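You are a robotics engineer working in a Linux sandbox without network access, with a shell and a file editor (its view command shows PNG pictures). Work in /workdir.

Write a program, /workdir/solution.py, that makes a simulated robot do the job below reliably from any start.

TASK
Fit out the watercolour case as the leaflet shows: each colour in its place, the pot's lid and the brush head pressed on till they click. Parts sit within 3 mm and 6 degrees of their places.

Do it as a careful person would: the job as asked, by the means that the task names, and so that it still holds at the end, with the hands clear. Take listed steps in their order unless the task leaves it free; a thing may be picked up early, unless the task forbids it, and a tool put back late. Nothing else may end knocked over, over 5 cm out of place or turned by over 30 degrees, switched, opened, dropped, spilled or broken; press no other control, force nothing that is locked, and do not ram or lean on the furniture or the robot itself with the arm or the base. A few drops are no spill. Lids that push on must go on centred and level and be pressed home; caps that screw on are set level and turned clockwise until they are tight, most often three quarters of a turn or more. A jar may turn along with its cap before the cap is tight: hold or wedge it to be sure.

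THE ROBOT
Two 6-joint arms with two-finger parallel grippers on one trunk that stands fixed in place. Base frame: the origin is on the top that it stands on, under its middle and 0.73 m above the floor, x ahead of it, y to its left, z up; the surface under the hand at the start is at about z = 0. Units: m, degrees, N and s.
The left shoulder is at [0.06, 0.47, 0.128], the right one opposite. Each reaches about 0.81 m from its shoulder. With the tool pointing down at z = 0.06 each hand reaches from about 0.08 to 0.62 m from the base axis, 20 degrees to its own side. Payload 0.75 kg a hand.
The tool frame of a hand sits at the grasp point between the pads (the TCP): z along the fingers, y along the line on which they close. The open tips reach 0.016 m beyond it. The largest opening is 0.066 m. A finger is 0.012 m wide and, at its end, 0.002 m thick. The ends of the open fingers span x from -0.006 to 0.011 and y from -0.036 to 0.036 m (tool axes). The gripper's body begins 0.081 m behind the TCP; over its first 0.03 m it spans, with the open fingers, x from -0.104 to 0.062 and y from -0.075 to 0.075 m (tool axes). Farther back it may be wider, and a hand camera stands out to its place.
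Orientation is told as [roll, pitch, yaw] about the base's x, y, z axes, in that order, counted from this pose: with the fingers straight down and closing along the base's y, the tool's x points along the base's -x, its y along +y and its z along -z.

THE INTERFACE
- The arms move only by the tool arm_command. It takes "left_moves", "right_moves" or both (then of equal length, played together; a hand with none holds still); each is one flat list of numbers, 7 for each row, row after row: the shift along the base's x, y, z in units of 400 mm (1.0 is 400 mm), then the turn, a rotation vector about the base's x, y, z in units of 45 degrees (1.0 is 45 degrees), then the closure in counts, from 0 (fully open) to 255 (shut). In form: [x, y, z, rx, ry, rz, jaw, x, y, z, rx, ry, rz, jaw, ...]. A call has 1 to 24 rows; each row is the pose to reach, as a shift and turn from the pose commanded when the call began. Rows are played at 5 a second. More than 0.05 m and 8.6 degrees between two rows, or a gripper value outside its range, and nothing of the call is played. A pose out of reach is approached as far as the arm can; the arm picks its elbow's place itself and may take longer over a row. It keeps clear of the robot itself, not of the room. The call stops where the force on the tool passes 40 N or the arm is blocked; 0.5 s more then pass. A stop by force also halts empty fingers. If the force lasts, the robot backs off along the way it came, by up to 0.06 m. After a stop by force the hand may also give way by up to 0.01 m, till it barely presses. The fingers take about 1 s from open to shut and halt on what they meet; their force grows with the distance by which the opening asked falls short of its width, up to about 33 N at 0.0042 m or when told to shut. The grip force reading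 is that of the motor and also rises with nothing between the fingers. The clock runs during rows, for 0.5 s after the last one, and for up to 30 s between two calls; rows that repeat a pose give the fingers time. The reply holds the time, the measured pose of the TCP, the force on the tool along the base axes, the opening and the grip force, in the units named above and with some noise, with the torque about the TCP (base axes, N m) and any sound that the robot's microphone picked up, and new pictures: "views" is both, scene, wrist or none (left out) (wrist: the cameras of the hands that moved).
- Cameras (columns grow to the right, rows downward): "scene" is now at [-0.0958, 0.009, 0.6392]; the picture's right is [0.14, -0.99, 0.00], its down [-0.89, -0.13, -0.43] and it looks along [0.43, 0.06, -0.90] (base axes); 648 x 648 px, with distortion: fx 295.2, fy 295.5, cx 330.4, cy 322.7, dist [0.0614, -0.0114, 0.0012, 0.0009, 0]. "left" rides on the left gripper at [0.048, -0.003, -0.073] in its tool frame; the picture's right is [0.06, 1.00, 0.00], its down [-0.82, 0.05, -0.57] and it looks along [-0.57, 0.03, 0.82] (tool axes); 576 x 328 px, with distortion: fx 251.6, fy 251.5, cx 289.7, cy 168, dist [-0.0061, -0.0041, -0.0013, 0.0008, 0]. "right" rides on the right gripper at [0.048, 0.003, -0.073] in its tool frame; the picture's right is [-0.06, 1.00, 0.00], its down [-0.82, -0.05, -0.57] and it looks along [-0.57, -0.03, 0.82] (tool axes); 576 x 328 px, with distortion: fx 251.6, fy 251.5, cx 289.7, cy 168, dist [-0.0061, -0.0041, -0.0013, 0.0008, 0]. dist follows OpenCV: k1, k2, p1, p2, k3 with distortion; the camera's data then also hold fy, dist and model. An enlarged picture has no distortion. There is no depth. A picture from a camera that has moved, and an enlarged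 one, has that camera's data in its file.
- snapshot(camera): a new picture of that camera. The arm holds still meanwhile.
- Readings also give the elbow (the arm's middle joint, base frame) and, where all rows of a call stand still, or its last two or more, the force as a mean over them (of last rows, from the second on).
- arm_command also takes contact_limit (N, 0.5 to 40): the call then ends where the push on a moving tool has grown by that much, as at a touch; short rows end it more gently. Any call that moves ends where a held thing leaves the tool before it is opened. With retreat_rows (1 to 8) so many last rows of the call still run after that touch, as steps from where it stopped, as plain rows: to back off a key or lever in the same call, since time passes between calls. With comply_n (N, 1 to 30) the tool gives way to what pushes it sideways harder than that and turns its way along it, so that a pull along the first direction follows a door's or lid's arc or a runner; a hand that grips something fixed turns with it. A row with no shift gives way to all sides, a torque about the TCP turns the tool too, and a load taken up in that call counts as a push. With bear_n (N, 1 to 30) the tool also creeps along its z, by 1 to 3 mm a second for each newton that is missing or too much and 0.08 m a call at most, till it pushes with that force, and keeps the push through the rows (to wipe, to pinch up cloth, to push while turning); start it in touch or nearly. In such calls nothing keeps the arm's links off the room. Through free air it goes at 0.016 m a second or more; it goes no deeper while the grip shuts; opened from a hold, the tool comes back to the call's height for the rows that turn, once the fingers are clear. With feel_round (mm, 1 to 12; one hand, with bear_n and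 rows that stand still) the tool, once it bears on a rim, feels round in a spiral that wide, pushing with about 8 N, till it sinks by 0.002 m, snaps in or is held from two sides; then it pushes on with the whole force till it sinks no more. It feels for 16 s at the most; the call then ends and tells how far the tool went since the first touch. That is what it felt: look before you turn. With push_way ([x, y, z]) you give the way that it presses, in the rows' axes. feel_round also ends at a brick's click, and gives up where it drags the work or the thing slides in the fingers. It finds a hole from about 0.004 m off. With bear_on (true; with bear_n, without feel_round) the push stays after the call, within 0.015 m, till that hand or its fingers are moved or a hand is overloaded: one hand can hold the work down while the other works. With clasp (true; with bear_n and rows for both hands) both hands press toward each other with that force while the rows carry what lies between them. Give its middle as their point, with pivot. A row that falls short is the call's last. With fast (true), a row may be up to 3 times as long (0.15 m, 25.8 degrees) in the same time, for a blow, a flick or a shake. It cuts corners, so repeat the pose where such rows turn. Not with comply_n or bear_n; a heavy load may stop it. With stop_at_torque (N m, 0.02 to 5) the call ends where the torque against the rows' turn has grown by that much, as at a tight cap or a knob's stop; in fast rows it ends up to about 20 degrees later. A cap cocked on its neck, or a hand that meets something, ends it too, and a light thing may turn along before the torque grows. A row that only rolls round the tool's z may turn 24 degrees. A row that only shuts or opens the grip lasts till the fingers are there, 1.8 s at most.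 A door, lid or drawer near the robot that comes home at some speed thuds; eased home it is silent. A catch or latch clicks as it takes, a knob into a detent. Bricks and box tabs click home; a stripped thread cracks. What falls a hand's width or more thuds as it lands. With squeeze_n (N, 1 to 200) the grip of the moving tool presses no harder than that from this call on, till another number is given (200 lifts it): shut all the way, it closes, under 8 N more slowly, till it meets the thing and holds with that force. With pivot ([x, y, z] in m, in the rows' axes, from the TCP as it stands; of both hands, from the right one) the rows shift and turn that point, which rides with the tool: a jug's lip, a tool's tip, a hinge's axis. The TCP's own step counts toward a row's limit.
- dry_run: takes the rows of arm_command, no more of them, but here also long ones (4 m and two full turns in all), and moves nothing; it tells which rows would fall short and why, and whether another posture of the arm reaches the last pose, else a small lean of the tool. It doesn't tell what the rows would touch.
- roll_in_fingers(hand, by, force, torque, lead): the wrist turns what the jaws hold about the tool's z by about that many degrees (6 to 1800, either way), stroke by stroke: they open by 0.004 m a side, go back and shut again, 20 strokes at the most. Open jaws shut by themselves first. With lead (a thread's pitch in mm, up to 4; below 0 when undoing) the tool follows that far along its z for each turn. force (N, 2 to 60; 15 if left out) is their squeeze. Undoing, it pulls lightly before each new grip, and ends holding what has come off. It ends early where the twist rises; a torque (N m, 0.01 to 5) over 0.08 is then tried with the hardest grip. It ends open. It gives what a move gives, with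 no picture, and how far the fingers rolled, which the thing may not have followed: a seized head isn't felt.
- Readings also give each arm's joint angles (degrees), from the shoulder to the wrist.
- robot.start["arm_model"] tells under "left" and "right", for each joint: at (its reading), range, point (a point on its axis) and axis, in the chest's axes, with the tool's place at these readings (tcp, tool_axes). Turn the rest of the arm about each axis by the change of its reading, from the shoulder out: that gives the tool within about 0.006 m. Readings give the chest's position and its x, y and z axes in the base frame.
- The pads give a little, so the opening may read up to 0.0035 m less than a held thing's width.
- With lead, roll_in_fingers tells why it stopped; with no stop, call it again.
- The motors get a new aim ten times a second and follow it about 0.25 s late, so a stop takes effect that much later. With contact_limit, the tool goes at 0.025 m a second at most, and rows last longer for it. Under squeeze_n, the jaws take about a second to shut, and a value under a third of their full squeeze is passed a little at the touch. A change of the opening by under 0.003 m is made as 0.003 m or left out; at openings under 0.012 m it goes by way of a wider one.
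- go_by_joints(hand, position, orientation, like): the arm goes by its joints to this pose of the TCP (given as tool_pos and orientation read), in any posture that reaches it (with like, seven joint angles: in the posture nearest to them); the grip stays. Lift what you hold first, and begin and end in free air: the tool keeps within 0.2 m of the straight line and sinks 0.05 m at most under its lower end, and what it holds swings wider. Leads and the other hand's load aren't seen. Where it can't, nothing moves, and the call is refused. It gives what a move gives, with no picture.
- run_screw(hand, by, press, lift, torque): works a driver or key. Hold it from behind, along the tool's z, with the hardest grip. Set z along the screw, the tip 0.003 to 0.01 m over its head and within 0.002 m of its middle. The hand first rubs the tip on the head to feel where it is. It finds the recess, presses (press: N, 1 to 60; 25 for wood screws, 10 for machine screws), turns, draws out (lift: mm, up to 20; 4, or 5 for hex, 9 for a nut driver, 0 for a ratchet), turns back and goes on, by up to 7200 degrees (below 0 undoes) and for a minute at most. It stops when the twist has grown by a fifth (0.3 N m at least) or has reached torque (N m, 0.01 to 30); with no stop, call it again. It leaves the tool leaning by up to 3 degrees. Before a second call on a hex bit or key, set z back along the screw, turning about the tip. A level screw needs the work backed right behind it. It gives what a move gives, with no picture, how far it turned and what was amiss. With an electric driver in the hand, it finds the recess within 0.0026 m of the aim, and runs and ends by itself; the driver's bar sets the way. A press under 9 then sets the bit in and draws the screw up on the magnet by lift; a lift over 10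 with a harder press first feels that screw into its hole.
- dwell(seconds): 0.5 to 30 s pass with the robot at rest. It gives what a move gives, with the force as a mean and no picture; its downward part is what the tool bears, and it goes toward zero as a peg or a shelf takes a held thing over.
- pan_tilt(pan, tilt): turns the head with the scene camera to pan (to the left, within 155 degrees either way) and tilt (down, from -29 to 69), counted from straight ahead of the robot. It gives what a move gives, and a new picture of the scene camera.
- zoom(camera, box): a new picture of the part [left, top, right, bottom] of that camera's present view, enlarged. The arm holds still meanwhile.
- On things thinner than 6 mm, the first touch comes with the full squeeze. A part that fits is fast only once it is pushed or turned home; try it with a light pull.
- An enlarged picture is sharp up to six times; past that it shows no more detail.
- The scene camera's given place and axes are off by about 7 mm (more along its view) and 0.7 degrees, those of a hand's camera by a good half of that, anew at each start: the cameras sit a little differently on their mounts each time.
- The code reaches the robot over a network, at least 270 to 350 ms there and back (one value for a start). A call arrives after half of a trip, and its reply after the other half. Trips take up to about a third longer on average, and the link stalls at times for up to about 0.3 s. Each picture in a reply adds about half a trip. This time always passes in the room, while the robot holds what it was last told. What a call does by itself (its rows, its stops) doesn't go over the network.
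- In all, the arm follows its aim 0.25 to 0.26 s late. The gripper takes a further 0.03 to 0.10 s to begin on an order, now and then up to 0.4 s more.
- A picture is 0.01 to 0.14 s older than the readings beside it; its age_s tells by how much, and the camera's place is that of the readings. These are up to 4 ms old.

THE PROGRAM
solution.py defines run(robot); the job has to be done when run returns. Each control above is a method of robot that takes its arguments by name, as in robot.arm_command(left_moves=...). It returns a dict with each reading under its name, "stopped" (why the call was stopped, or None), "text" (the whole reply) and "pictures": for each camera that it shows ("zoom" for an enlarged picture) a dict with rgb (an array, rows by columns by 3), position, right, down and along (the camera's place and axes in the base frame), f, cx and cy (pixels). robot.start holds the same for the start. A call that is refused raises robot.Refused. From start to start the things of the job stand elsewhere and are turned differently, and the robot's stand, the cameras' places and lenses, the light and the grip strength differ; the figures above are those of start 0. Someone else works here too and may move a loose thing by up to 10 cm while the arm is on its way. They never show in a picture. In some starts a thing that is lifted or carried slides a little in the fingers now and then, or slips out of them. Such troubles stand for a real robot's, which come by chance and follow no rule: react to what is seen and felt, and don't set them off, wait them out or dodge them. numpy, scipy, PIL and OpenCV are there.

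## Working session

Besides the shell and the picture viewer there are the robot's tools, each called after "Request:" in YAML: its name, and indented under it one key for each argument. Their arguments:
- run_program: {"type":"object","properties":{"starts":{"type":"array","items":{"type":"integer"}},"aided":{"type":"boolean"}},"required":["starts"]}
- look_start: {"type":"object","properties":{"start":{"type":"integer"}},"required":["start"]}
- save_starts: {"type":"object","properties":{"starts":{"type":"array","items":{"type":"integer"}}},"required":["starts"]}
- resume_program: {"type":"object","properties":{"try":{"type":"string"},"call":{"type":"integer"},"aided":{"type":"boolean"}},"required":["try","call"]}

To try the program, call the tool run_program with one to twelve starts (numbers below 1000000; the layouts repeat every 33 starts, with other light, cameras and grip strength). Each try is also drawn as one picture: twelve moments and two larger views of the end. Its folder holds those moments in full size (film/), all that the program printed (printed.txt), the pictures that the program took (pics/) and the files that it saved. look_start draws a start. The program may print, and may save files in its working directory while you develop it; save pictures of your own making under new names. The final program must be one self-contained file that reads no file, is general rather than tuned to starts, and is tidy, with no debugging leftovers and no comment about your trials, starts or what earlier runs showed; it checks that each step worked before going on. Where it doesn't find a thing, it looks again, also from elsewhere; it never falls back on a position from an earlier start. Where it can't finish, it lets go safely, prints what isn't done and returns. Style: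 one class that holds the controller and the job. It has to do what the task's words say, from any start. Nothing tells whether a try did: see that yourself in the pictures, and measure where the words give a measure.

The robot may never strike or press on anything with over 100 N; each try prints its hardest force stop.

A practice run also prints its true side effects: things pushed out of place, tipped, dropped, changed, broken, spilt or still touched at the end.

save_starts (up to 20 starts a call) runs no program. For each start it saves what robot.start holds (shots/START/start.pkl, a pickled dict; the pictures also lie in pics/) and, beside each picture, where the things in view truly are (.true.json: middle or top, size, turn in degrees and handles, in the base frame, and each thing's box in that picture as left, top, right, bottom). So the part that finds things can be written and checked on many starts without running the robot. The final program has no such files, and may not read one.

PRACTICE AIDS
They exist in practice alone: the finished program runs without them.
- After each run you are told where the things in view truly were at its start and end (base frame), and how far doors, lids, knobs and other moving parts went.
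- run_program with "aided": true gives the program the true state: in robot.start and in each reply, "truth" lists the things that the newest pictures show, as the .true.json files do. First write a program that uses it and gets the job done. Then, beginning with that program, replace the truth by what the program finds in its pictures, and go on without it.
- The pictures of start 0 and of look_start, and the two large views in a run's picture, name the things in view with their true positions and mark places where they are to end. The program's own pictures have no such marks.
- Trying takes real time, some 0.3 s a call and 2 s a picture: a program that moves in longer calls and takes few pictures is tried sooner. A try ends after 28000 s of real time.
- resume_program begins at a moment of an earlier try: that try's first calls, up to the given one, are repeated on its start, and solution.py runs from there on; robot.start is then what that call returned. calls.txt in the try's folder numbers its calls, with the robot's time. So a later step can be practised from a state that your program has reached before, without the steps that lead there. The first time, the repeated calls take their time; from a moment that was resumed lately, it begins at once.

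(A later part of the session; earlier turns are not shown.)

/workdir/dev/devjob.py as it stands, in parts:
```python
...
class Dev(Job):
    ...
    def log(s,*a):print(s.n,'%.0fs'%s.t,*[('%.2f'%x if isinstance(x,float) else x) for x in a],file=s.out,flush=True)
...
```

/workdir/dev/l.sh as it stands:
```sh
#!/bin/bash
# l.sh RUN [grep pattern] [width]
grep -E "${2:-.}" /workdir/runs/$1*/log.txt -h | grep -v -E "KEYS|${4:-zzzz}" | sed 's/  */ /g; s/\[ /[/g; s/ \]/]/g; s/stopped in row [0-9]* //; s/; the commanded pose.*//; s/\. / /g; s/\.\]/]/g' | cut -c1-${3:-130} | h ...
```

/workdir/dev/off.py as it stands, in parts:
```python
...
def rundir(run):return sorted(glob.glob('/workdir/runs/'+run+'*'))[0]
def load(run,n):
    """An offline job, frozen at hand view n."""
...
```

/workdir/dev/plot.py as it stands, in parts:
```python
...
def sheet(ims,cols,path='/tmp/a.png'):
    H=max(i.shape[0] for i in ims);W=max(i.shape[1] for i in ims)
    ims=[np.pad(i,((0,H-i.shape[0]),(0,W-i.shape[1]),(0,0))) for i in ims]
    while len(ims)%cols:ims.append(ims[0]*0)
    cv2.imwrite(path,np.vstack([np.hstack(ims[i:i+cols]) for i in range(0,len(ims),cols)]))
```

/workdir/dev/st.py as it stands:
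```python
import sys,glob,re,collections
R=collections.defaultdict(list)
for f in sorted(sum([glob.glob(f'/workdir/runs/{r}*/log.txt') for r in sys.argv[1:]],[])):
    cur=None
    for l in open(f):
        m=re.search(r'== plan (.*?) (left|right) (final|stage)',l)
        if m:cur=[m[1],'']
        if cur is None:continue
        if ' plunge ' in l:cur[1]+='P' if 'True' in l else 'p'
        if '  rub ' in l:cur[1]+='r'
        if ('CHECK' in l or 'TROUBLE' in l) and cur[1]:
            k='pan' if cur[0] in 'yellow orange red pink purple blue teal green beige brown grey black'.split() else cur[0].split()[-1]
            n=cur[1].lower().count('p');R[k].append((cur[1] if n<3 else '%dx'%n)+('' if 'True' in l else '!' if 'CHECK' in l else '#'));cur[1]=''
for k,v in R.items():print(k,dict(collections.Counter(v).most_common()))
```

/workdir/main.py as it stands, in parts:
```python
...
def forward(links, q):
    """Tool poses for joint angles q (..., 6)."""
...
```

```bash
tail -4 /tmp/mon.txt; sort -k2 -n /tmp/mon.txt | tail -1; cd /workdir; for s in 0 2 4 5 7 9 10 11; do echo "--- $s"; dev/l.sh 030_start$s 'TROUB|EXC|STOP|HEARD|REVIEW.*False|CHECK.*False|END' 130; done; cd dev; python st.py 030
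```

```text
06:29:59 1003 0.68
06:31:59 951 0.99
06:33:59 1055 1.01
06:35:59 373 0.32
06:15:59 2334 2.45
--- 0
122 1059s TROUBLE the pan is not where it was
139 1262s CHECK grey False 0.39 [-0.2 -0.8 3.4 -0.5 0.8 -1.8] white grey 0.92
140 1268s TROUBLE the pan is not where it was
181 1590s TROUBLE the grey is not to be found
224 1909s TROUBLE the grey is not to be found
259 2243s HEARD snap
273 2357s HEARD snap
325 2605s TROUBLE the grey is not to be found
370 2949s TROUBLE the grey is not to be found
370 2949s EXC 'too many troubles'
370 2949s END real 2027 cpu 522 ['grey']
--- 2
37 384s STOPPED (right hand): the held thing left the tool
37 384s TROUBLE (right hand): the held thing left the tool
50 594s TROUBLE the fingers closed to 0 mm on the carrier
169 1566s CHECK dish False 0.83 [-0.3 0.1 2 0.2 0.3 -0.1]
172 1573s CHECK dish False 0.84 [-1.6 -0.2 3.6 -0.1 -0.1 0]
198 1752s HEARD snap
212 1876s HEARD snap
230 1891s END real 1463 cpu 244 []
--- 4
147 1149s HEARD snap
162 1260s HEARD snap
180 1276s END real 1036 cpu 90 []
--- 5
139 1222s CHECK blue False 0.46 [-0.2 0.3 0.9 0.7 0.7 0.1] white grey 1.05
140 1228s TROUBLE the pan is not where it was
177 1534s TROUBLE the blue is not to be found
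216 1867s TROUBLE the blue is not to be found
245 2137s HEARD snap
259 2269s HEARD snap
312 2546s TROUBLE the blue is not to be found
348 2824s TROUBLE the blue is not to be found
383 3101s TROUBLE the blue is not to be found
383 3101s EXC 'too many troubles'
383 3101s END real 2065 cpu 511 ['blue']
--- 7
24 234s TROUBLE the fingers closed to 0 mm on the carrier
143 1260s HEARD snap
157 1377s HEARD snap
175 1393s END real 1142 cpu 105 []
--- 9
21 226s TROUBLE the carrier is not where it was
29 343s CHECK near carrier False 0.75 [1 1.9 4.8 0.2 0.2 -0]
32 355s CHECK near carrier False 0.77 [0.5 2.2 3.9 -0.4 -0.4 0.2]
45 461s CHECK far carrier False 0.75 [0.3 -0.7 2.6 -0 -1.7 0.4]
48 474s CHECK far carrier False 0.76 [0.4 -0.5 2.3 -0.2 -4.3 0.5]
139 1194s TROUBLE the black sits badly in the hand
173 1497s HEARD snap
189 1643s HEARD snap
207 1658s END real 1337 cpu 177 []
--- 10
123 1079s TROUBLE the dish is not where it was
147 1348s TROUBLE the lid is not where it was
148 1378s TROUBLE the lid is not where it was
149 1409s TROUBLE the lid is not where it was
150 1439s TROUBLE the lid is not where it was
162 1558s HEARD snap
181 1592s TROUBLE the lid is not where it was
181 1592s EXC 'too many troubles'
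181 1592s END real 1278 cpu 171 ['lid']
--- 11
47 458s TROUBLE the fingers closed to 0 mm on the pan
111 1166s TROUBLE the fingers closed to 0 mm on the pan
112 1205s TROUBLE the pan is not where it was
113 1304s TROUBLE the fingers closed to 0 mm on the pan
113 1347s STOPPED (left hand): the force on the tool passed its limit at 54 N (the readings are from after the stop)
113 1347s TROUBLE (left hand): the force on the tool passed its limit at 54 N (the readings are from after the stop)
139 1624s HEARD snap
153 1747s HEARD snap
171 1794s TROUBLE the fingers closed to 0 mm on the pan
171 1794s EXC 'too many troubles'
171 1794s END real 1377 cpu 183 ['red']
carrier {'pr': 5, 'prr': 4, 'prrr': 3, 'pr!': 2, 'prrrpr': 1, '3x': 1, 'prrrprr': 1, 'P': 1}
pan {'pr': 40, 'P': 25, 'prr': 19, 'prrr': 8, 'prr!': 1, 'prrr!': 1, 'prrrprrr': 1}
dish {'P': 4, 'pr': 3, 'prr': 1, 'P!': 1}
block {'pr': 4, 'P': 4}
pot {'P': 5, 'pr': 2, 'prr': 1}
lid {'P': 4, 'pr': 2, 'prrr': 1}
handle {'P': 5, 'prr': 2, 'prrrpr': 1}
head {'pr': 5, 'P': 3}
```

```bash
cd /workdir; dev/l.sh 030_start0 '.' 150 zzz 3000 | awk '$1>=122 && $1<=140' | grep -v -E 'state|inspect.*\[\]$' | tail -22; echo; dev/l.sh 030_start5 '.' 150 zzz 3000 | awk '$1>=125 && $1<=140' | grep -v -E 'state|inspect.*\[\]$' | tail -18; dev/l.sh 030_start5 'inspect.*pan' 200 | head -5
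```

```text
130 1164s CHECK black True 0.71 [0.7 -0.4 -0.2 -0.4 0.3 0.3] black grey 2.20
130 1164s == plan grey left stage 16.39 lean [1 0] [492 414 23] [449 381 22]
131 1176s refind 0.63 [-0.4 0.9 1 0.6 0.3 0.1]
131 1186s took 29.70 31.00
132 1192s grasp 0.43 [-0.36 0.2 0.51 -0.17 1.37 0.29]
132 1197s lower -3.00 [0.88 -0.48 6.71 0.23] -> [1.58 -0.6 1.03 -0.48 -0.36 0.17] f [0 2 14]
132 1203s == plan grey left final 12.95 lean [45 45] [451 380 22] [369 85 47]
133 1213s refind 0.61 [-0.3 0.3 2.3 0.1 0.1 0.2]
133 1224s took 29.70 31.00
134 1233s grasp 0.63 [0.45 0.2 -0.02 -1.61 -4.38 -0.56]
135 1233s reg 0.50 0.52 [-1.05 -0.06 0.29 0.21 0.12 0.52] base [-0 0.16 -0.04]
136 1237s grasp 0.61 [-0.34 0.05 0.51 0.37 -0.54 -0.53]
137 1237s reg 0.46 0.10 [-0.95 0.16 0.45 0.22 0.19 0.51] base [0.11 -0.21 -0.05]
137 1244s plunge False 3 h 4.5 [-0 0.1 0.1 0.7 -0.2] -> [1 -1.3 6.3] f [-5 3 7]
137 1249s rub 2.20 [-0.3 -2 3.6 0.1 -0.2 -0.1] f [1 -1 4]
137 1254s rub 3 [-0.5 -1.3 2.4 0.4 -0.6 -0.6] f [3 -3 5]
137 1256s lower -2.50 [-0.53 -1.33 2.45 -0.57] -> [-0.94 -2.71 2.32 -0.51 -0.28 -0.56] f [-3 3 8]
138 1262s reg 0.60 0.44 [-0.8 -0.33 0.64 0.29 0.16 0.19] base [0.4 -0 -0.03]
139 1262s CHECK grey False 0.39 [-0.2 -0.8 3.4 -0.5 0.8 -1.8] white grey 0.92
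139 1262s == plan grey left final 3.34 lean [1 0] [369 84 51] [369 85 47]
140 1268s refind 0.20 [0 0 0 0 0 0]
140 1268s TROUBLE the pan is not where it was

132 1155s CHECK red True 0.75 [-0.3 1.1 -0.6 1 0.3 -0.2] red orange 2.87
132 1155s == plan blue left final 3.04 lean [7 7] [458 423 21] [411 108 47]
133 1166s refind 0.65 [-0 0 0.1 -0.2 0.1 0.1]
133 1180s took 29.90 31.00
134 1188s grasp 0.68 [0.79 0.1 -0 -0.06 -3.24 0.1]
135 1188s reg 0.51 0.46 [1 -1.75 -1.16 -0.15 0.02 -0.12] base [0.16 -0.33 -0.16]
136 1191s grasp 0.76 [0.04 -0.01 0.06 0.07 -0.41 -0.09]
137 1191s reg 0.54 0.46 [1.21 -1 -0.96 -0.3 0.03 -0.16] base [0.03 -0.2 0.02]
137 1199s plunge False 4 h 3.3 [0.2 0.4 -0.4 0.3 0.1] -> [0.5 -0 5.5] f [-1 0 5]
137 1204s rub 2.20 [0.4 1.2 3.7 0.1 0 0.3] f [4 -4 9]
137 1209s rub 3 [0.9 0.9 2.7 -0.1 -0.2 0.3] f [-0 1 6]
137 1214s rub 3.80 [0.4 0.3 2.4 -0.2 -0.1 0.2] f [-3 3 4]
137 1216s lower -2.50 [0.44 0.36 2.41 0.19] -> [0.73 -0.92 1.27 -0.42 -0.36 0.02] f [4 -3 10]
138 1222s reg 0.53 0.60 [0.82 -1.08 -1.37 -0.31 0.03 -0.12] base [-0.03 0.36 -0.07]
139 1222s CHECK blue False 0.46 [-0.2 0.3 0.9 0.7 0.7 0.1] white grey 1.05
139 1222s == plan blue left final 5.37 lean [1 0] [411 108 48] [411 107 47]
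140 1228s refind 0.20 [0 0 0 0 0 0]
140 1228s TROUBLE the pan is not where it was
17 161s inspect [312.07 552.52 16.02] [('pan', 0.71, array([314.03, 551.18, 16.35]), np.float64(0.82))]
19 173s inspect [522.29 303.97 20.74] [('pan', 0.61, array([527.7 , 304.89, 16.2]), np.float64(0.01))]
19 173s inspect [527.99 306.19 15.52] [('pan', 0.61, array([527.7 , 304.89, 16.2]), np.float64(0.01))]
20 181s inspect [506.71 567.1 10.02] [('pan', 0.66, array([507.45, 563.93, 10.34]), np.float64(-0.01))]
```

```bash
cd /workdir; dev/l.sh 030_start5 'plan blue|plan red' 150;  dev/l.sh 030_start0 'plan grey|plan brown' 150; cd dev; python - <<'E'
import glob,cv2
from plot import sheet
F=[]
for r,ns in(('030_start0',('131_ref','133_ref','134_gr','139_ch')),('030_start5',('020_insp','133_ref','134_gr','139_ch'))):
    for n in ns:F+=glob.glob(f'/workdir/runs/{r}/dbg/{n}*.png')
sheet([cv2.resize(cv2.imread(f),None,fx=.68,fy=.68,interpolation=cv2.INTER_AREA) for f in F],4)
E
```

```text
56 551s == plan red left stage 40.64 lean [8 8] [528 305 16] [483 318 28]
57 562s == plan red left final 2.54 lean [0 0] [151 205 7] [411 186 47]
58 570s == plan red left stage 41.08 lean [8 8] [528 305 17] [480 361 28]
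59 582s == plan red left final 3.00 lean [1 0] [152 206 9] [411 186 47]
74 687s == plan blue left stage 17.69 lean [46 45] [507 564 10] [457 423 19]
76 734s == plan blue left final 2.41 lean [7 7] [459 422 19] [411 108 47]
77 738s == plan blue left final 2.48 lean [7 7] [410 476 19] [411 108 47]
78 748s == plan blue left final 3.59 lean [0 0] [304 463 19] [411 108 47]
121 1022s == plan red left stage 42.08 lean [9 8] [528 305 16] [453 317 28]
123 1061s == plan red left stage 15.54 lean [38 53] [454 317 28] [458 344 19]
125 1106s == plan red left final 5.29 lean [8 7] [459 343 19] [411 186 47]
132 1155s == plan blue left final 3.04 lean [7 7] [458 423 21] [411 108 47]
139 1222s == plan blue left final 5.37 lean [1 0] [411 108 48] [411 107 47]
101 875s == plan brown left final 3.21 lean [22 15] [474 508 15] [369 112 48]
117 987s == plan grey left stage 15.75 lean [1 0] [549 429 10] [455 373 22]
118 1002s == plan grey left stage 17.09 lean [2 0] [549 431 10] [495 457 22]
119 1011s == plan grey left stage 15.68 lean [1 0] [549 430 10] [489 413 22]
121 1048s == plan grey left final 11.50 lean [45 45] [490 413 22] [369 85 47]
130 1164s == plan grey left stage 16.39 lean [1 0] [492 414 23] [449 381 22]
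132 1203s == plan grey left final 12.95 lean [45 45] [451 380 22] [369 85 47]
139 1262s == plan grey left final 3.34 lean [1 0] [369 84 51] [369 85 47]
```

View /tmp/a.png

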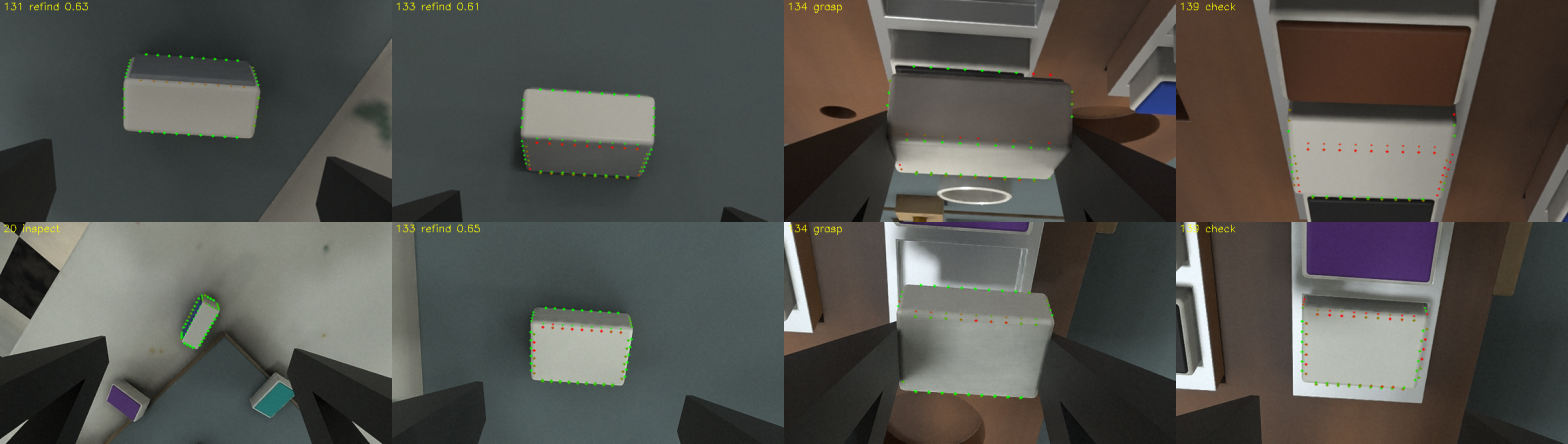

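```bash
cd /workdir; dev/l.sh 030_start10 '.' 150 zzz 3000 | awk '$1>=146 && $1<=150 || $1>=178' | grep -v -E 'state|inspect.*\[\]$|REVIEW' | tail -12; echo; dev/l.sh 030_start11 '.' 150 zzz 3000 | awk '$1>=46 && $1<=47 || $1>=110 && $1<=113' | grep -v -E 'state|inspect.*\[\]$' | tail -24; dev/l.sh 030_start11 'CHECK (teal|dish)|REVIEW (teal|dish)' ; cd dev; python - <<'E'
import glob,cv2
from plot import sheet
F=[]
for r,ns in(('030_start10',('147_ref','149_ref','181_ref','123_ref')),('030_start11',('047_ref','111_ref','112_ref','113_ref'))):
    for n in ns:F+=glob.glob(f'/workdir/runs/{r}/dbg/{n}*.png')
sheet([cv2.resize(cv2.imread(f),None,fx=.68,fy=.68,interpolation=cv2.INTER_AREA) for f in F],4)
E
```

```text
149 1409s TROUBLE the lid is not where it was
149 1420s survey [('stand', 0.58)] missing []
149 1420s == plan lid right final 5.40 lean [23 23] [86 -111 6] [410 45 71]
150 1439s refind 0.32 [0 0 0 0 0 0]
150 1439s TROUBLE the lid is not where it was
150 1450s survey [('stand', 0.57)] missing []
150 1450s == plan brush handle right final 2.13 lean [23 22] [332 -231 52] [315 44 61]
180 1574s == plan lid right final 5.63 lean [23 22] [86 -111 6] [410 45 71]
181 1592s refind 0.33 [0 0 0 0 0 0]
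181 1592s TROUBLE the lid is not where it was
181 1592s EXC 'too many troubles'
181 1592s END real 1278 cpu 171 ['lid']

47 458s took 0.00 31.00
47 458s TROUBLE the fingers closed to 0 mm on the pan
47 468s survey [('stand', 0.52), ('pan', 0.66), ('pan', 0.61)] missing []
47 468s == plan pink left final 2.42 lean [1 0] [441 332 19] [424 100 47]
110 1135s CHECK black True 0.84 [0.1 -0.3 -0.8 -0.7 -0 -0.1] black grey 1.56
110 1135s == plan red left final 4.78 lean [9 8] [191 386 8] [424 126 47]
111 1142s refind 0.91 [1.7 -0.4 0.9 -0 -1.6 -0.3]
111 1166s took 0.00 31.00
111 1166s TROUBLE the fingers closed to 0 mm on the pan
111 1175s survey [('stand', 0.51), ('pan', 0.63)] missing []
111 1175s == plan red left final 5.05 lean [7 8] [192 386 7] [423 127 47]
112 1205s refind 0.06 [0 0 0 0 0 0]
112 1205s TROUBLE the pan is not where it was
112 1216s survey [('stand', 0.52), ('pan', 0.61)] missing []
112 1216s == plan red left final 5.67 lean [8 8] [191 386 7] [423 127 47]
113 1247s refind 0.86 [1.8 -0.4 0.7 -0.3 -0.7 -0.2]
113 1304s took 0.00 31.00
113 1304s TROUBLE the fingers closed to 0 mm on the pan
113 1314s survey [('stand', 0.51), ('pan', 0.61)] missing []
113 1314s == plan dish left final 3.81 lean [15 15] [164 -140 9] [305 165 40]
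113 1347s STOPPED (left hand): the force on the tool passed its limit at 54 N (the readings are from after the stop)
113 1347s TROUBLE (left hand): the force on the tool passed its limit at 54 N (the readings are from after the stop)
113 1358s survey [('stand', 0.53), ('handle', 0.63), ('pan', 0.63)] missing []
113 1358s == plan dish left final 3.81 lean [15 15] [164 -140 9] [305 163 40]
75 785s CHECK teal True 0.78 [0.3 -0.1 -0.2 -0.5 -0 0.1] teal blue 3.56
120 1443s CHECK dish True 0.79 [0.1 -0.7 2 -2 -0 0.1]
160 1762s REVIEW teal True 0.46 [0.5 -1.7 0.2 0.5 -0.1 0.1] teal blue 3.99
166 1762s REVIEW dish True 0.81 [0.9 -0.3 0.3 -1.6 -0.4 -0]
```

View /tmp/a.png

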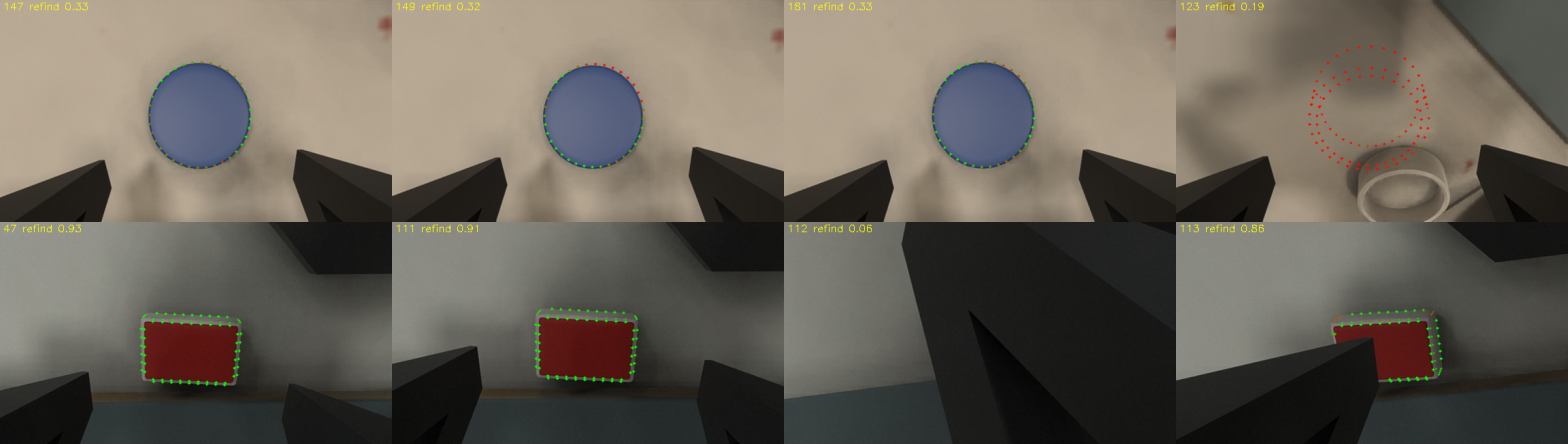

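```bash
cd /workdir/dev; python - <<'E'
from off import *
d=pickle.load(open(rundir('030_start11')+'/log.pkl','rb'));P=d['pics']
A={a['name']:SimpleNamespace(**a) for a in d['arms']}
for p in P:
    if 432<p['t']<470 or 1300<p['t']<1349:
        L=A[p['arm']].links;T=forward(L,p['q']);Ta=forward(L,p['aim'])
        print('%.0f'%p['t'],p['arm'][0],p['rows'],'q',(p['q']/DEG).round(),'aim-q',((p['aim']-p['q'])/DEG).round(1),'T',T[:3,3].round(),'f',np.round(p['f']),p['anchored'],(np.abs(p['bias']).max()/DEG).round(1))
E
grep -n -E "^ *(2[3-5][0-9]) " ../runs/030_start11/calls.txt | cut -c1-200 | head -8
```

```text
432 l 2 q [-41.  27.  84.  -3.  67.  50.] aim-q [-0.  -1.5 -0.1  0.5 -0.3 -0.3] T [414. 150.  65.] f [ 0. -0. -1.] True 0.4
434 l 4 q [-41.  26.  83.  -3.  69.  50.] aim-q [-0.2 -2.  -1.1  0.1  0.3 -0.1] T [413. 150.  77.] f [ 0. -1. -4.] True 0.4
436 l 4 q [-41.  24.  80.  -3.  74.  50.] aim-q [-0.2 -2.1 -0.9  0.2  0.1 -0.1] T [412. 150. 107.] f [ 1.  1. -4.] True 0.2
439 l 2 q [-41.  24.  79.  -3.  74.  50.] aim-q [-0.2 -2.  -0.6  0.4 -0.2 -0.3] T [412. 149. 109.] f [-0.  2. -3.] True 0.3
443 l 17 q [-26. -27. 150.  -7.  61. -20.] aim-q [-0.3  0.1 -0.1  0.2  0.3 -0.6] T [191. 382.  60.] f [ 0. -2.  3.] True 0.3
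445 l 5 q [-26. -23. 153.  -8.  55. -20.] aim-q [-0.9  0.6  0.5  0.5 -1.  -1.4] T [190. 382.  39.] f [0. 0. 3.] True 0.5
447 l 3 q [-26. -23. 153.  -7.  54. -20.] aim-q [-1.   0.5  0.6  0.5 -0.9 -1.4] T [190. 382.  38.] f [1. 1. 3.] True 0.8
448 l 3 q [-27. -22. 153.  -7.  54. -21.] aim-q [-0.8  0.5 -0.1  0.3 -0.7 -1.1] T [189. 382.  36.] f [-2.  4.  0.] True 0.9
450 l 5 q [-27. -22. 153.  -7.  54. -21.] aim-q [-0.6  2.   2.2 -0.3 -4.2 -0. ] T [190. 381.  34.] f [2. 0. 2.] True 0.8
451 l 5 q [-27. -22. 153.  -7.  54. -21.] aim-q [-0.4  2.6  2.8 -0.3 -5.4 -0.2] T [189. 382.  36.] f [ 1. -1.  3.] True 0.9
453 l 5 q [-27. -22. 152.  -7.  56. -20.] aim-q [-1.1  2.8  3.7 -0.2 -7.2 -0.3] T [187. 382.  38.] f [1. 0. 2.] True 1.3
454 l 5 q [-27. -22. 152.  -7.  57. -21.] aim-q [-1.   3.4  4.4 -0.3 -8.6 -0.4] T [186. 382.  40.] f [0. 0. 2.] True 1.7
456 l 3 q [-27. -23. 149.  -7.  62. -21.] aim-q [-0.7  2.2  3.8 -0.2 -7.8 -0.3] T [182. 382.  52.] f [-1.  0. -4.] True 2.1
458 l 2 q [-27. -23. 149.  -7.  62. -21.] aim-q [-0.8  2.1  3.9 -0.1 -7.8 -0.5] T [182. 382.  52.] f [-1. -1. -2.] True 2.5
460 l 4 q [-27. -23. 149.  -7.  62. -21.] aim-q [-0.7  2.1  3.9 -0.1 -7.8 -0.5] T [183. 382.  52.] f [-0. -1. -2.] True 2.5
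461 l 2 q [-27. -23. 149.  -7.  62. -21.] aim-q [-0.8  2.2  3.9 -0.2 -7.7 -0.4] T [183. 382.  52.] f [-0.  1. -3.] True 2.5
464 l 9 q [-27. -27. 142.  -7.  77. -22.] aim-q [-0.5  0.2  4.2  0.1 -6.4 -0.3] T [183. 380. 103.] f [ 1. -0. -4.] True 2.5
465 l 4 q [-27. -28. 142.  -7.  77. -21.] aim-q [-0.6  0.3  5.2  0.2 -6.8 -0.2] T [182. 380. 103.] f [ 5. -3.  2.] True 2.9
468 l 11 q [ 24. -16. 100.  -0.  98.  -1.] aim-q [ 1.4 -2.1  6.   0.4 -5.7  1.2] T [303. 576. 262.] f [-5. -2. -4.] True 3.3
1300 l 26 q [ 15. -44. 140.  -1. 110.  43.] aim-q [-51.4  34.3  31.4 -10.4 -77.8 -70.7] T [105. 477. 175.] f [3. 3. 3.] True 17.2
1302 l 8 q [ 16. -34. 129.   2. 125.  62.] aim-q [-10.3   0.3  27.4  -8.3 -32.8 -25.9] T [109. 490. 232.] f [-3. -2. -4.] True 17.6
1304 l 2 q [ 15. -34. 129.   2. 125.  62.] aim-q [-10.2   0.2  27.6  -8.3 -33.  -26.1] T [110. 490. 233.] f [-2. -2. -2.] True 18.0
1306 l 4 q [ 15. -34. 128.   2. 125.  62.] aim-q [-10.2   0.2  27.6  -8.3 -33.  -26.1] T [110. 490. 233.] f [-1. -2. -3.] True 18.0
1307 l 2 q [ 15. -34. 128.   2. 125.  62.] aim-q [-10.2   0.1  27.7  -8.2 -33.  -26. ] T [110. 490. 233.] f [-3. -2. -2.] True 18.0
1308 l 11 q [ 15. -34. 128.   2. 125.  62.] aim-q [ -9.6  10.3   8.7  -4.3 -10.2  -6.7] T [110. 490. 233.] f [-2. -1. -3.] True 18.0
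1310 l 8 q [ 16. -34. 128.   3. 125.  63.] aim-q [-10.6  10.    8.6  -4.5  -9.7  -7.3] T [110. 492. 235.] f [-3. -0. -4.] True 17.6
1314 l 15 q [ 15. -17. 116.   2.  84. -11.] aim-q [ 0.5  7.6  4.  -7.2 -6.2  3.5] T [306. 544. 186.] f [-4. -3. -2.] True 17.2
1343 l 2 q [ 15. -16. 115.   3.  84. -11.] aim-q [ 0.5  7.4  4.6 -7.6 -6.3  3.9] T [308. 546. 188.] f [ 0. -0.  0.] True 16.8
1347 l 24 q [-51.  16. 103.   6.  58. -24.] aim-q [-39.4  36.6 -32.4 -14.3 -11.4  17.5] T [334. 159.  59.] f [ 0. -3.  5.] False 16.8
1349 l 4 q [-51.  15. 103.   6.  58. -24.] aim-q [-10.    9.1  15.4  -5.  -16.5  -7.4] T [334. 160.  59.] f [ 2. -2.  5.] False 16.8
230:230 472.0 s zoom
231:231 472.6 s zoom
232:232 473.1 s zoom
233:233 500.0 s arm_command
234:234 503.1 s arm_command
235:235 503.5 s zoom
236:236 505.6 s arm_command
237:237 507.0 s arm_command
```

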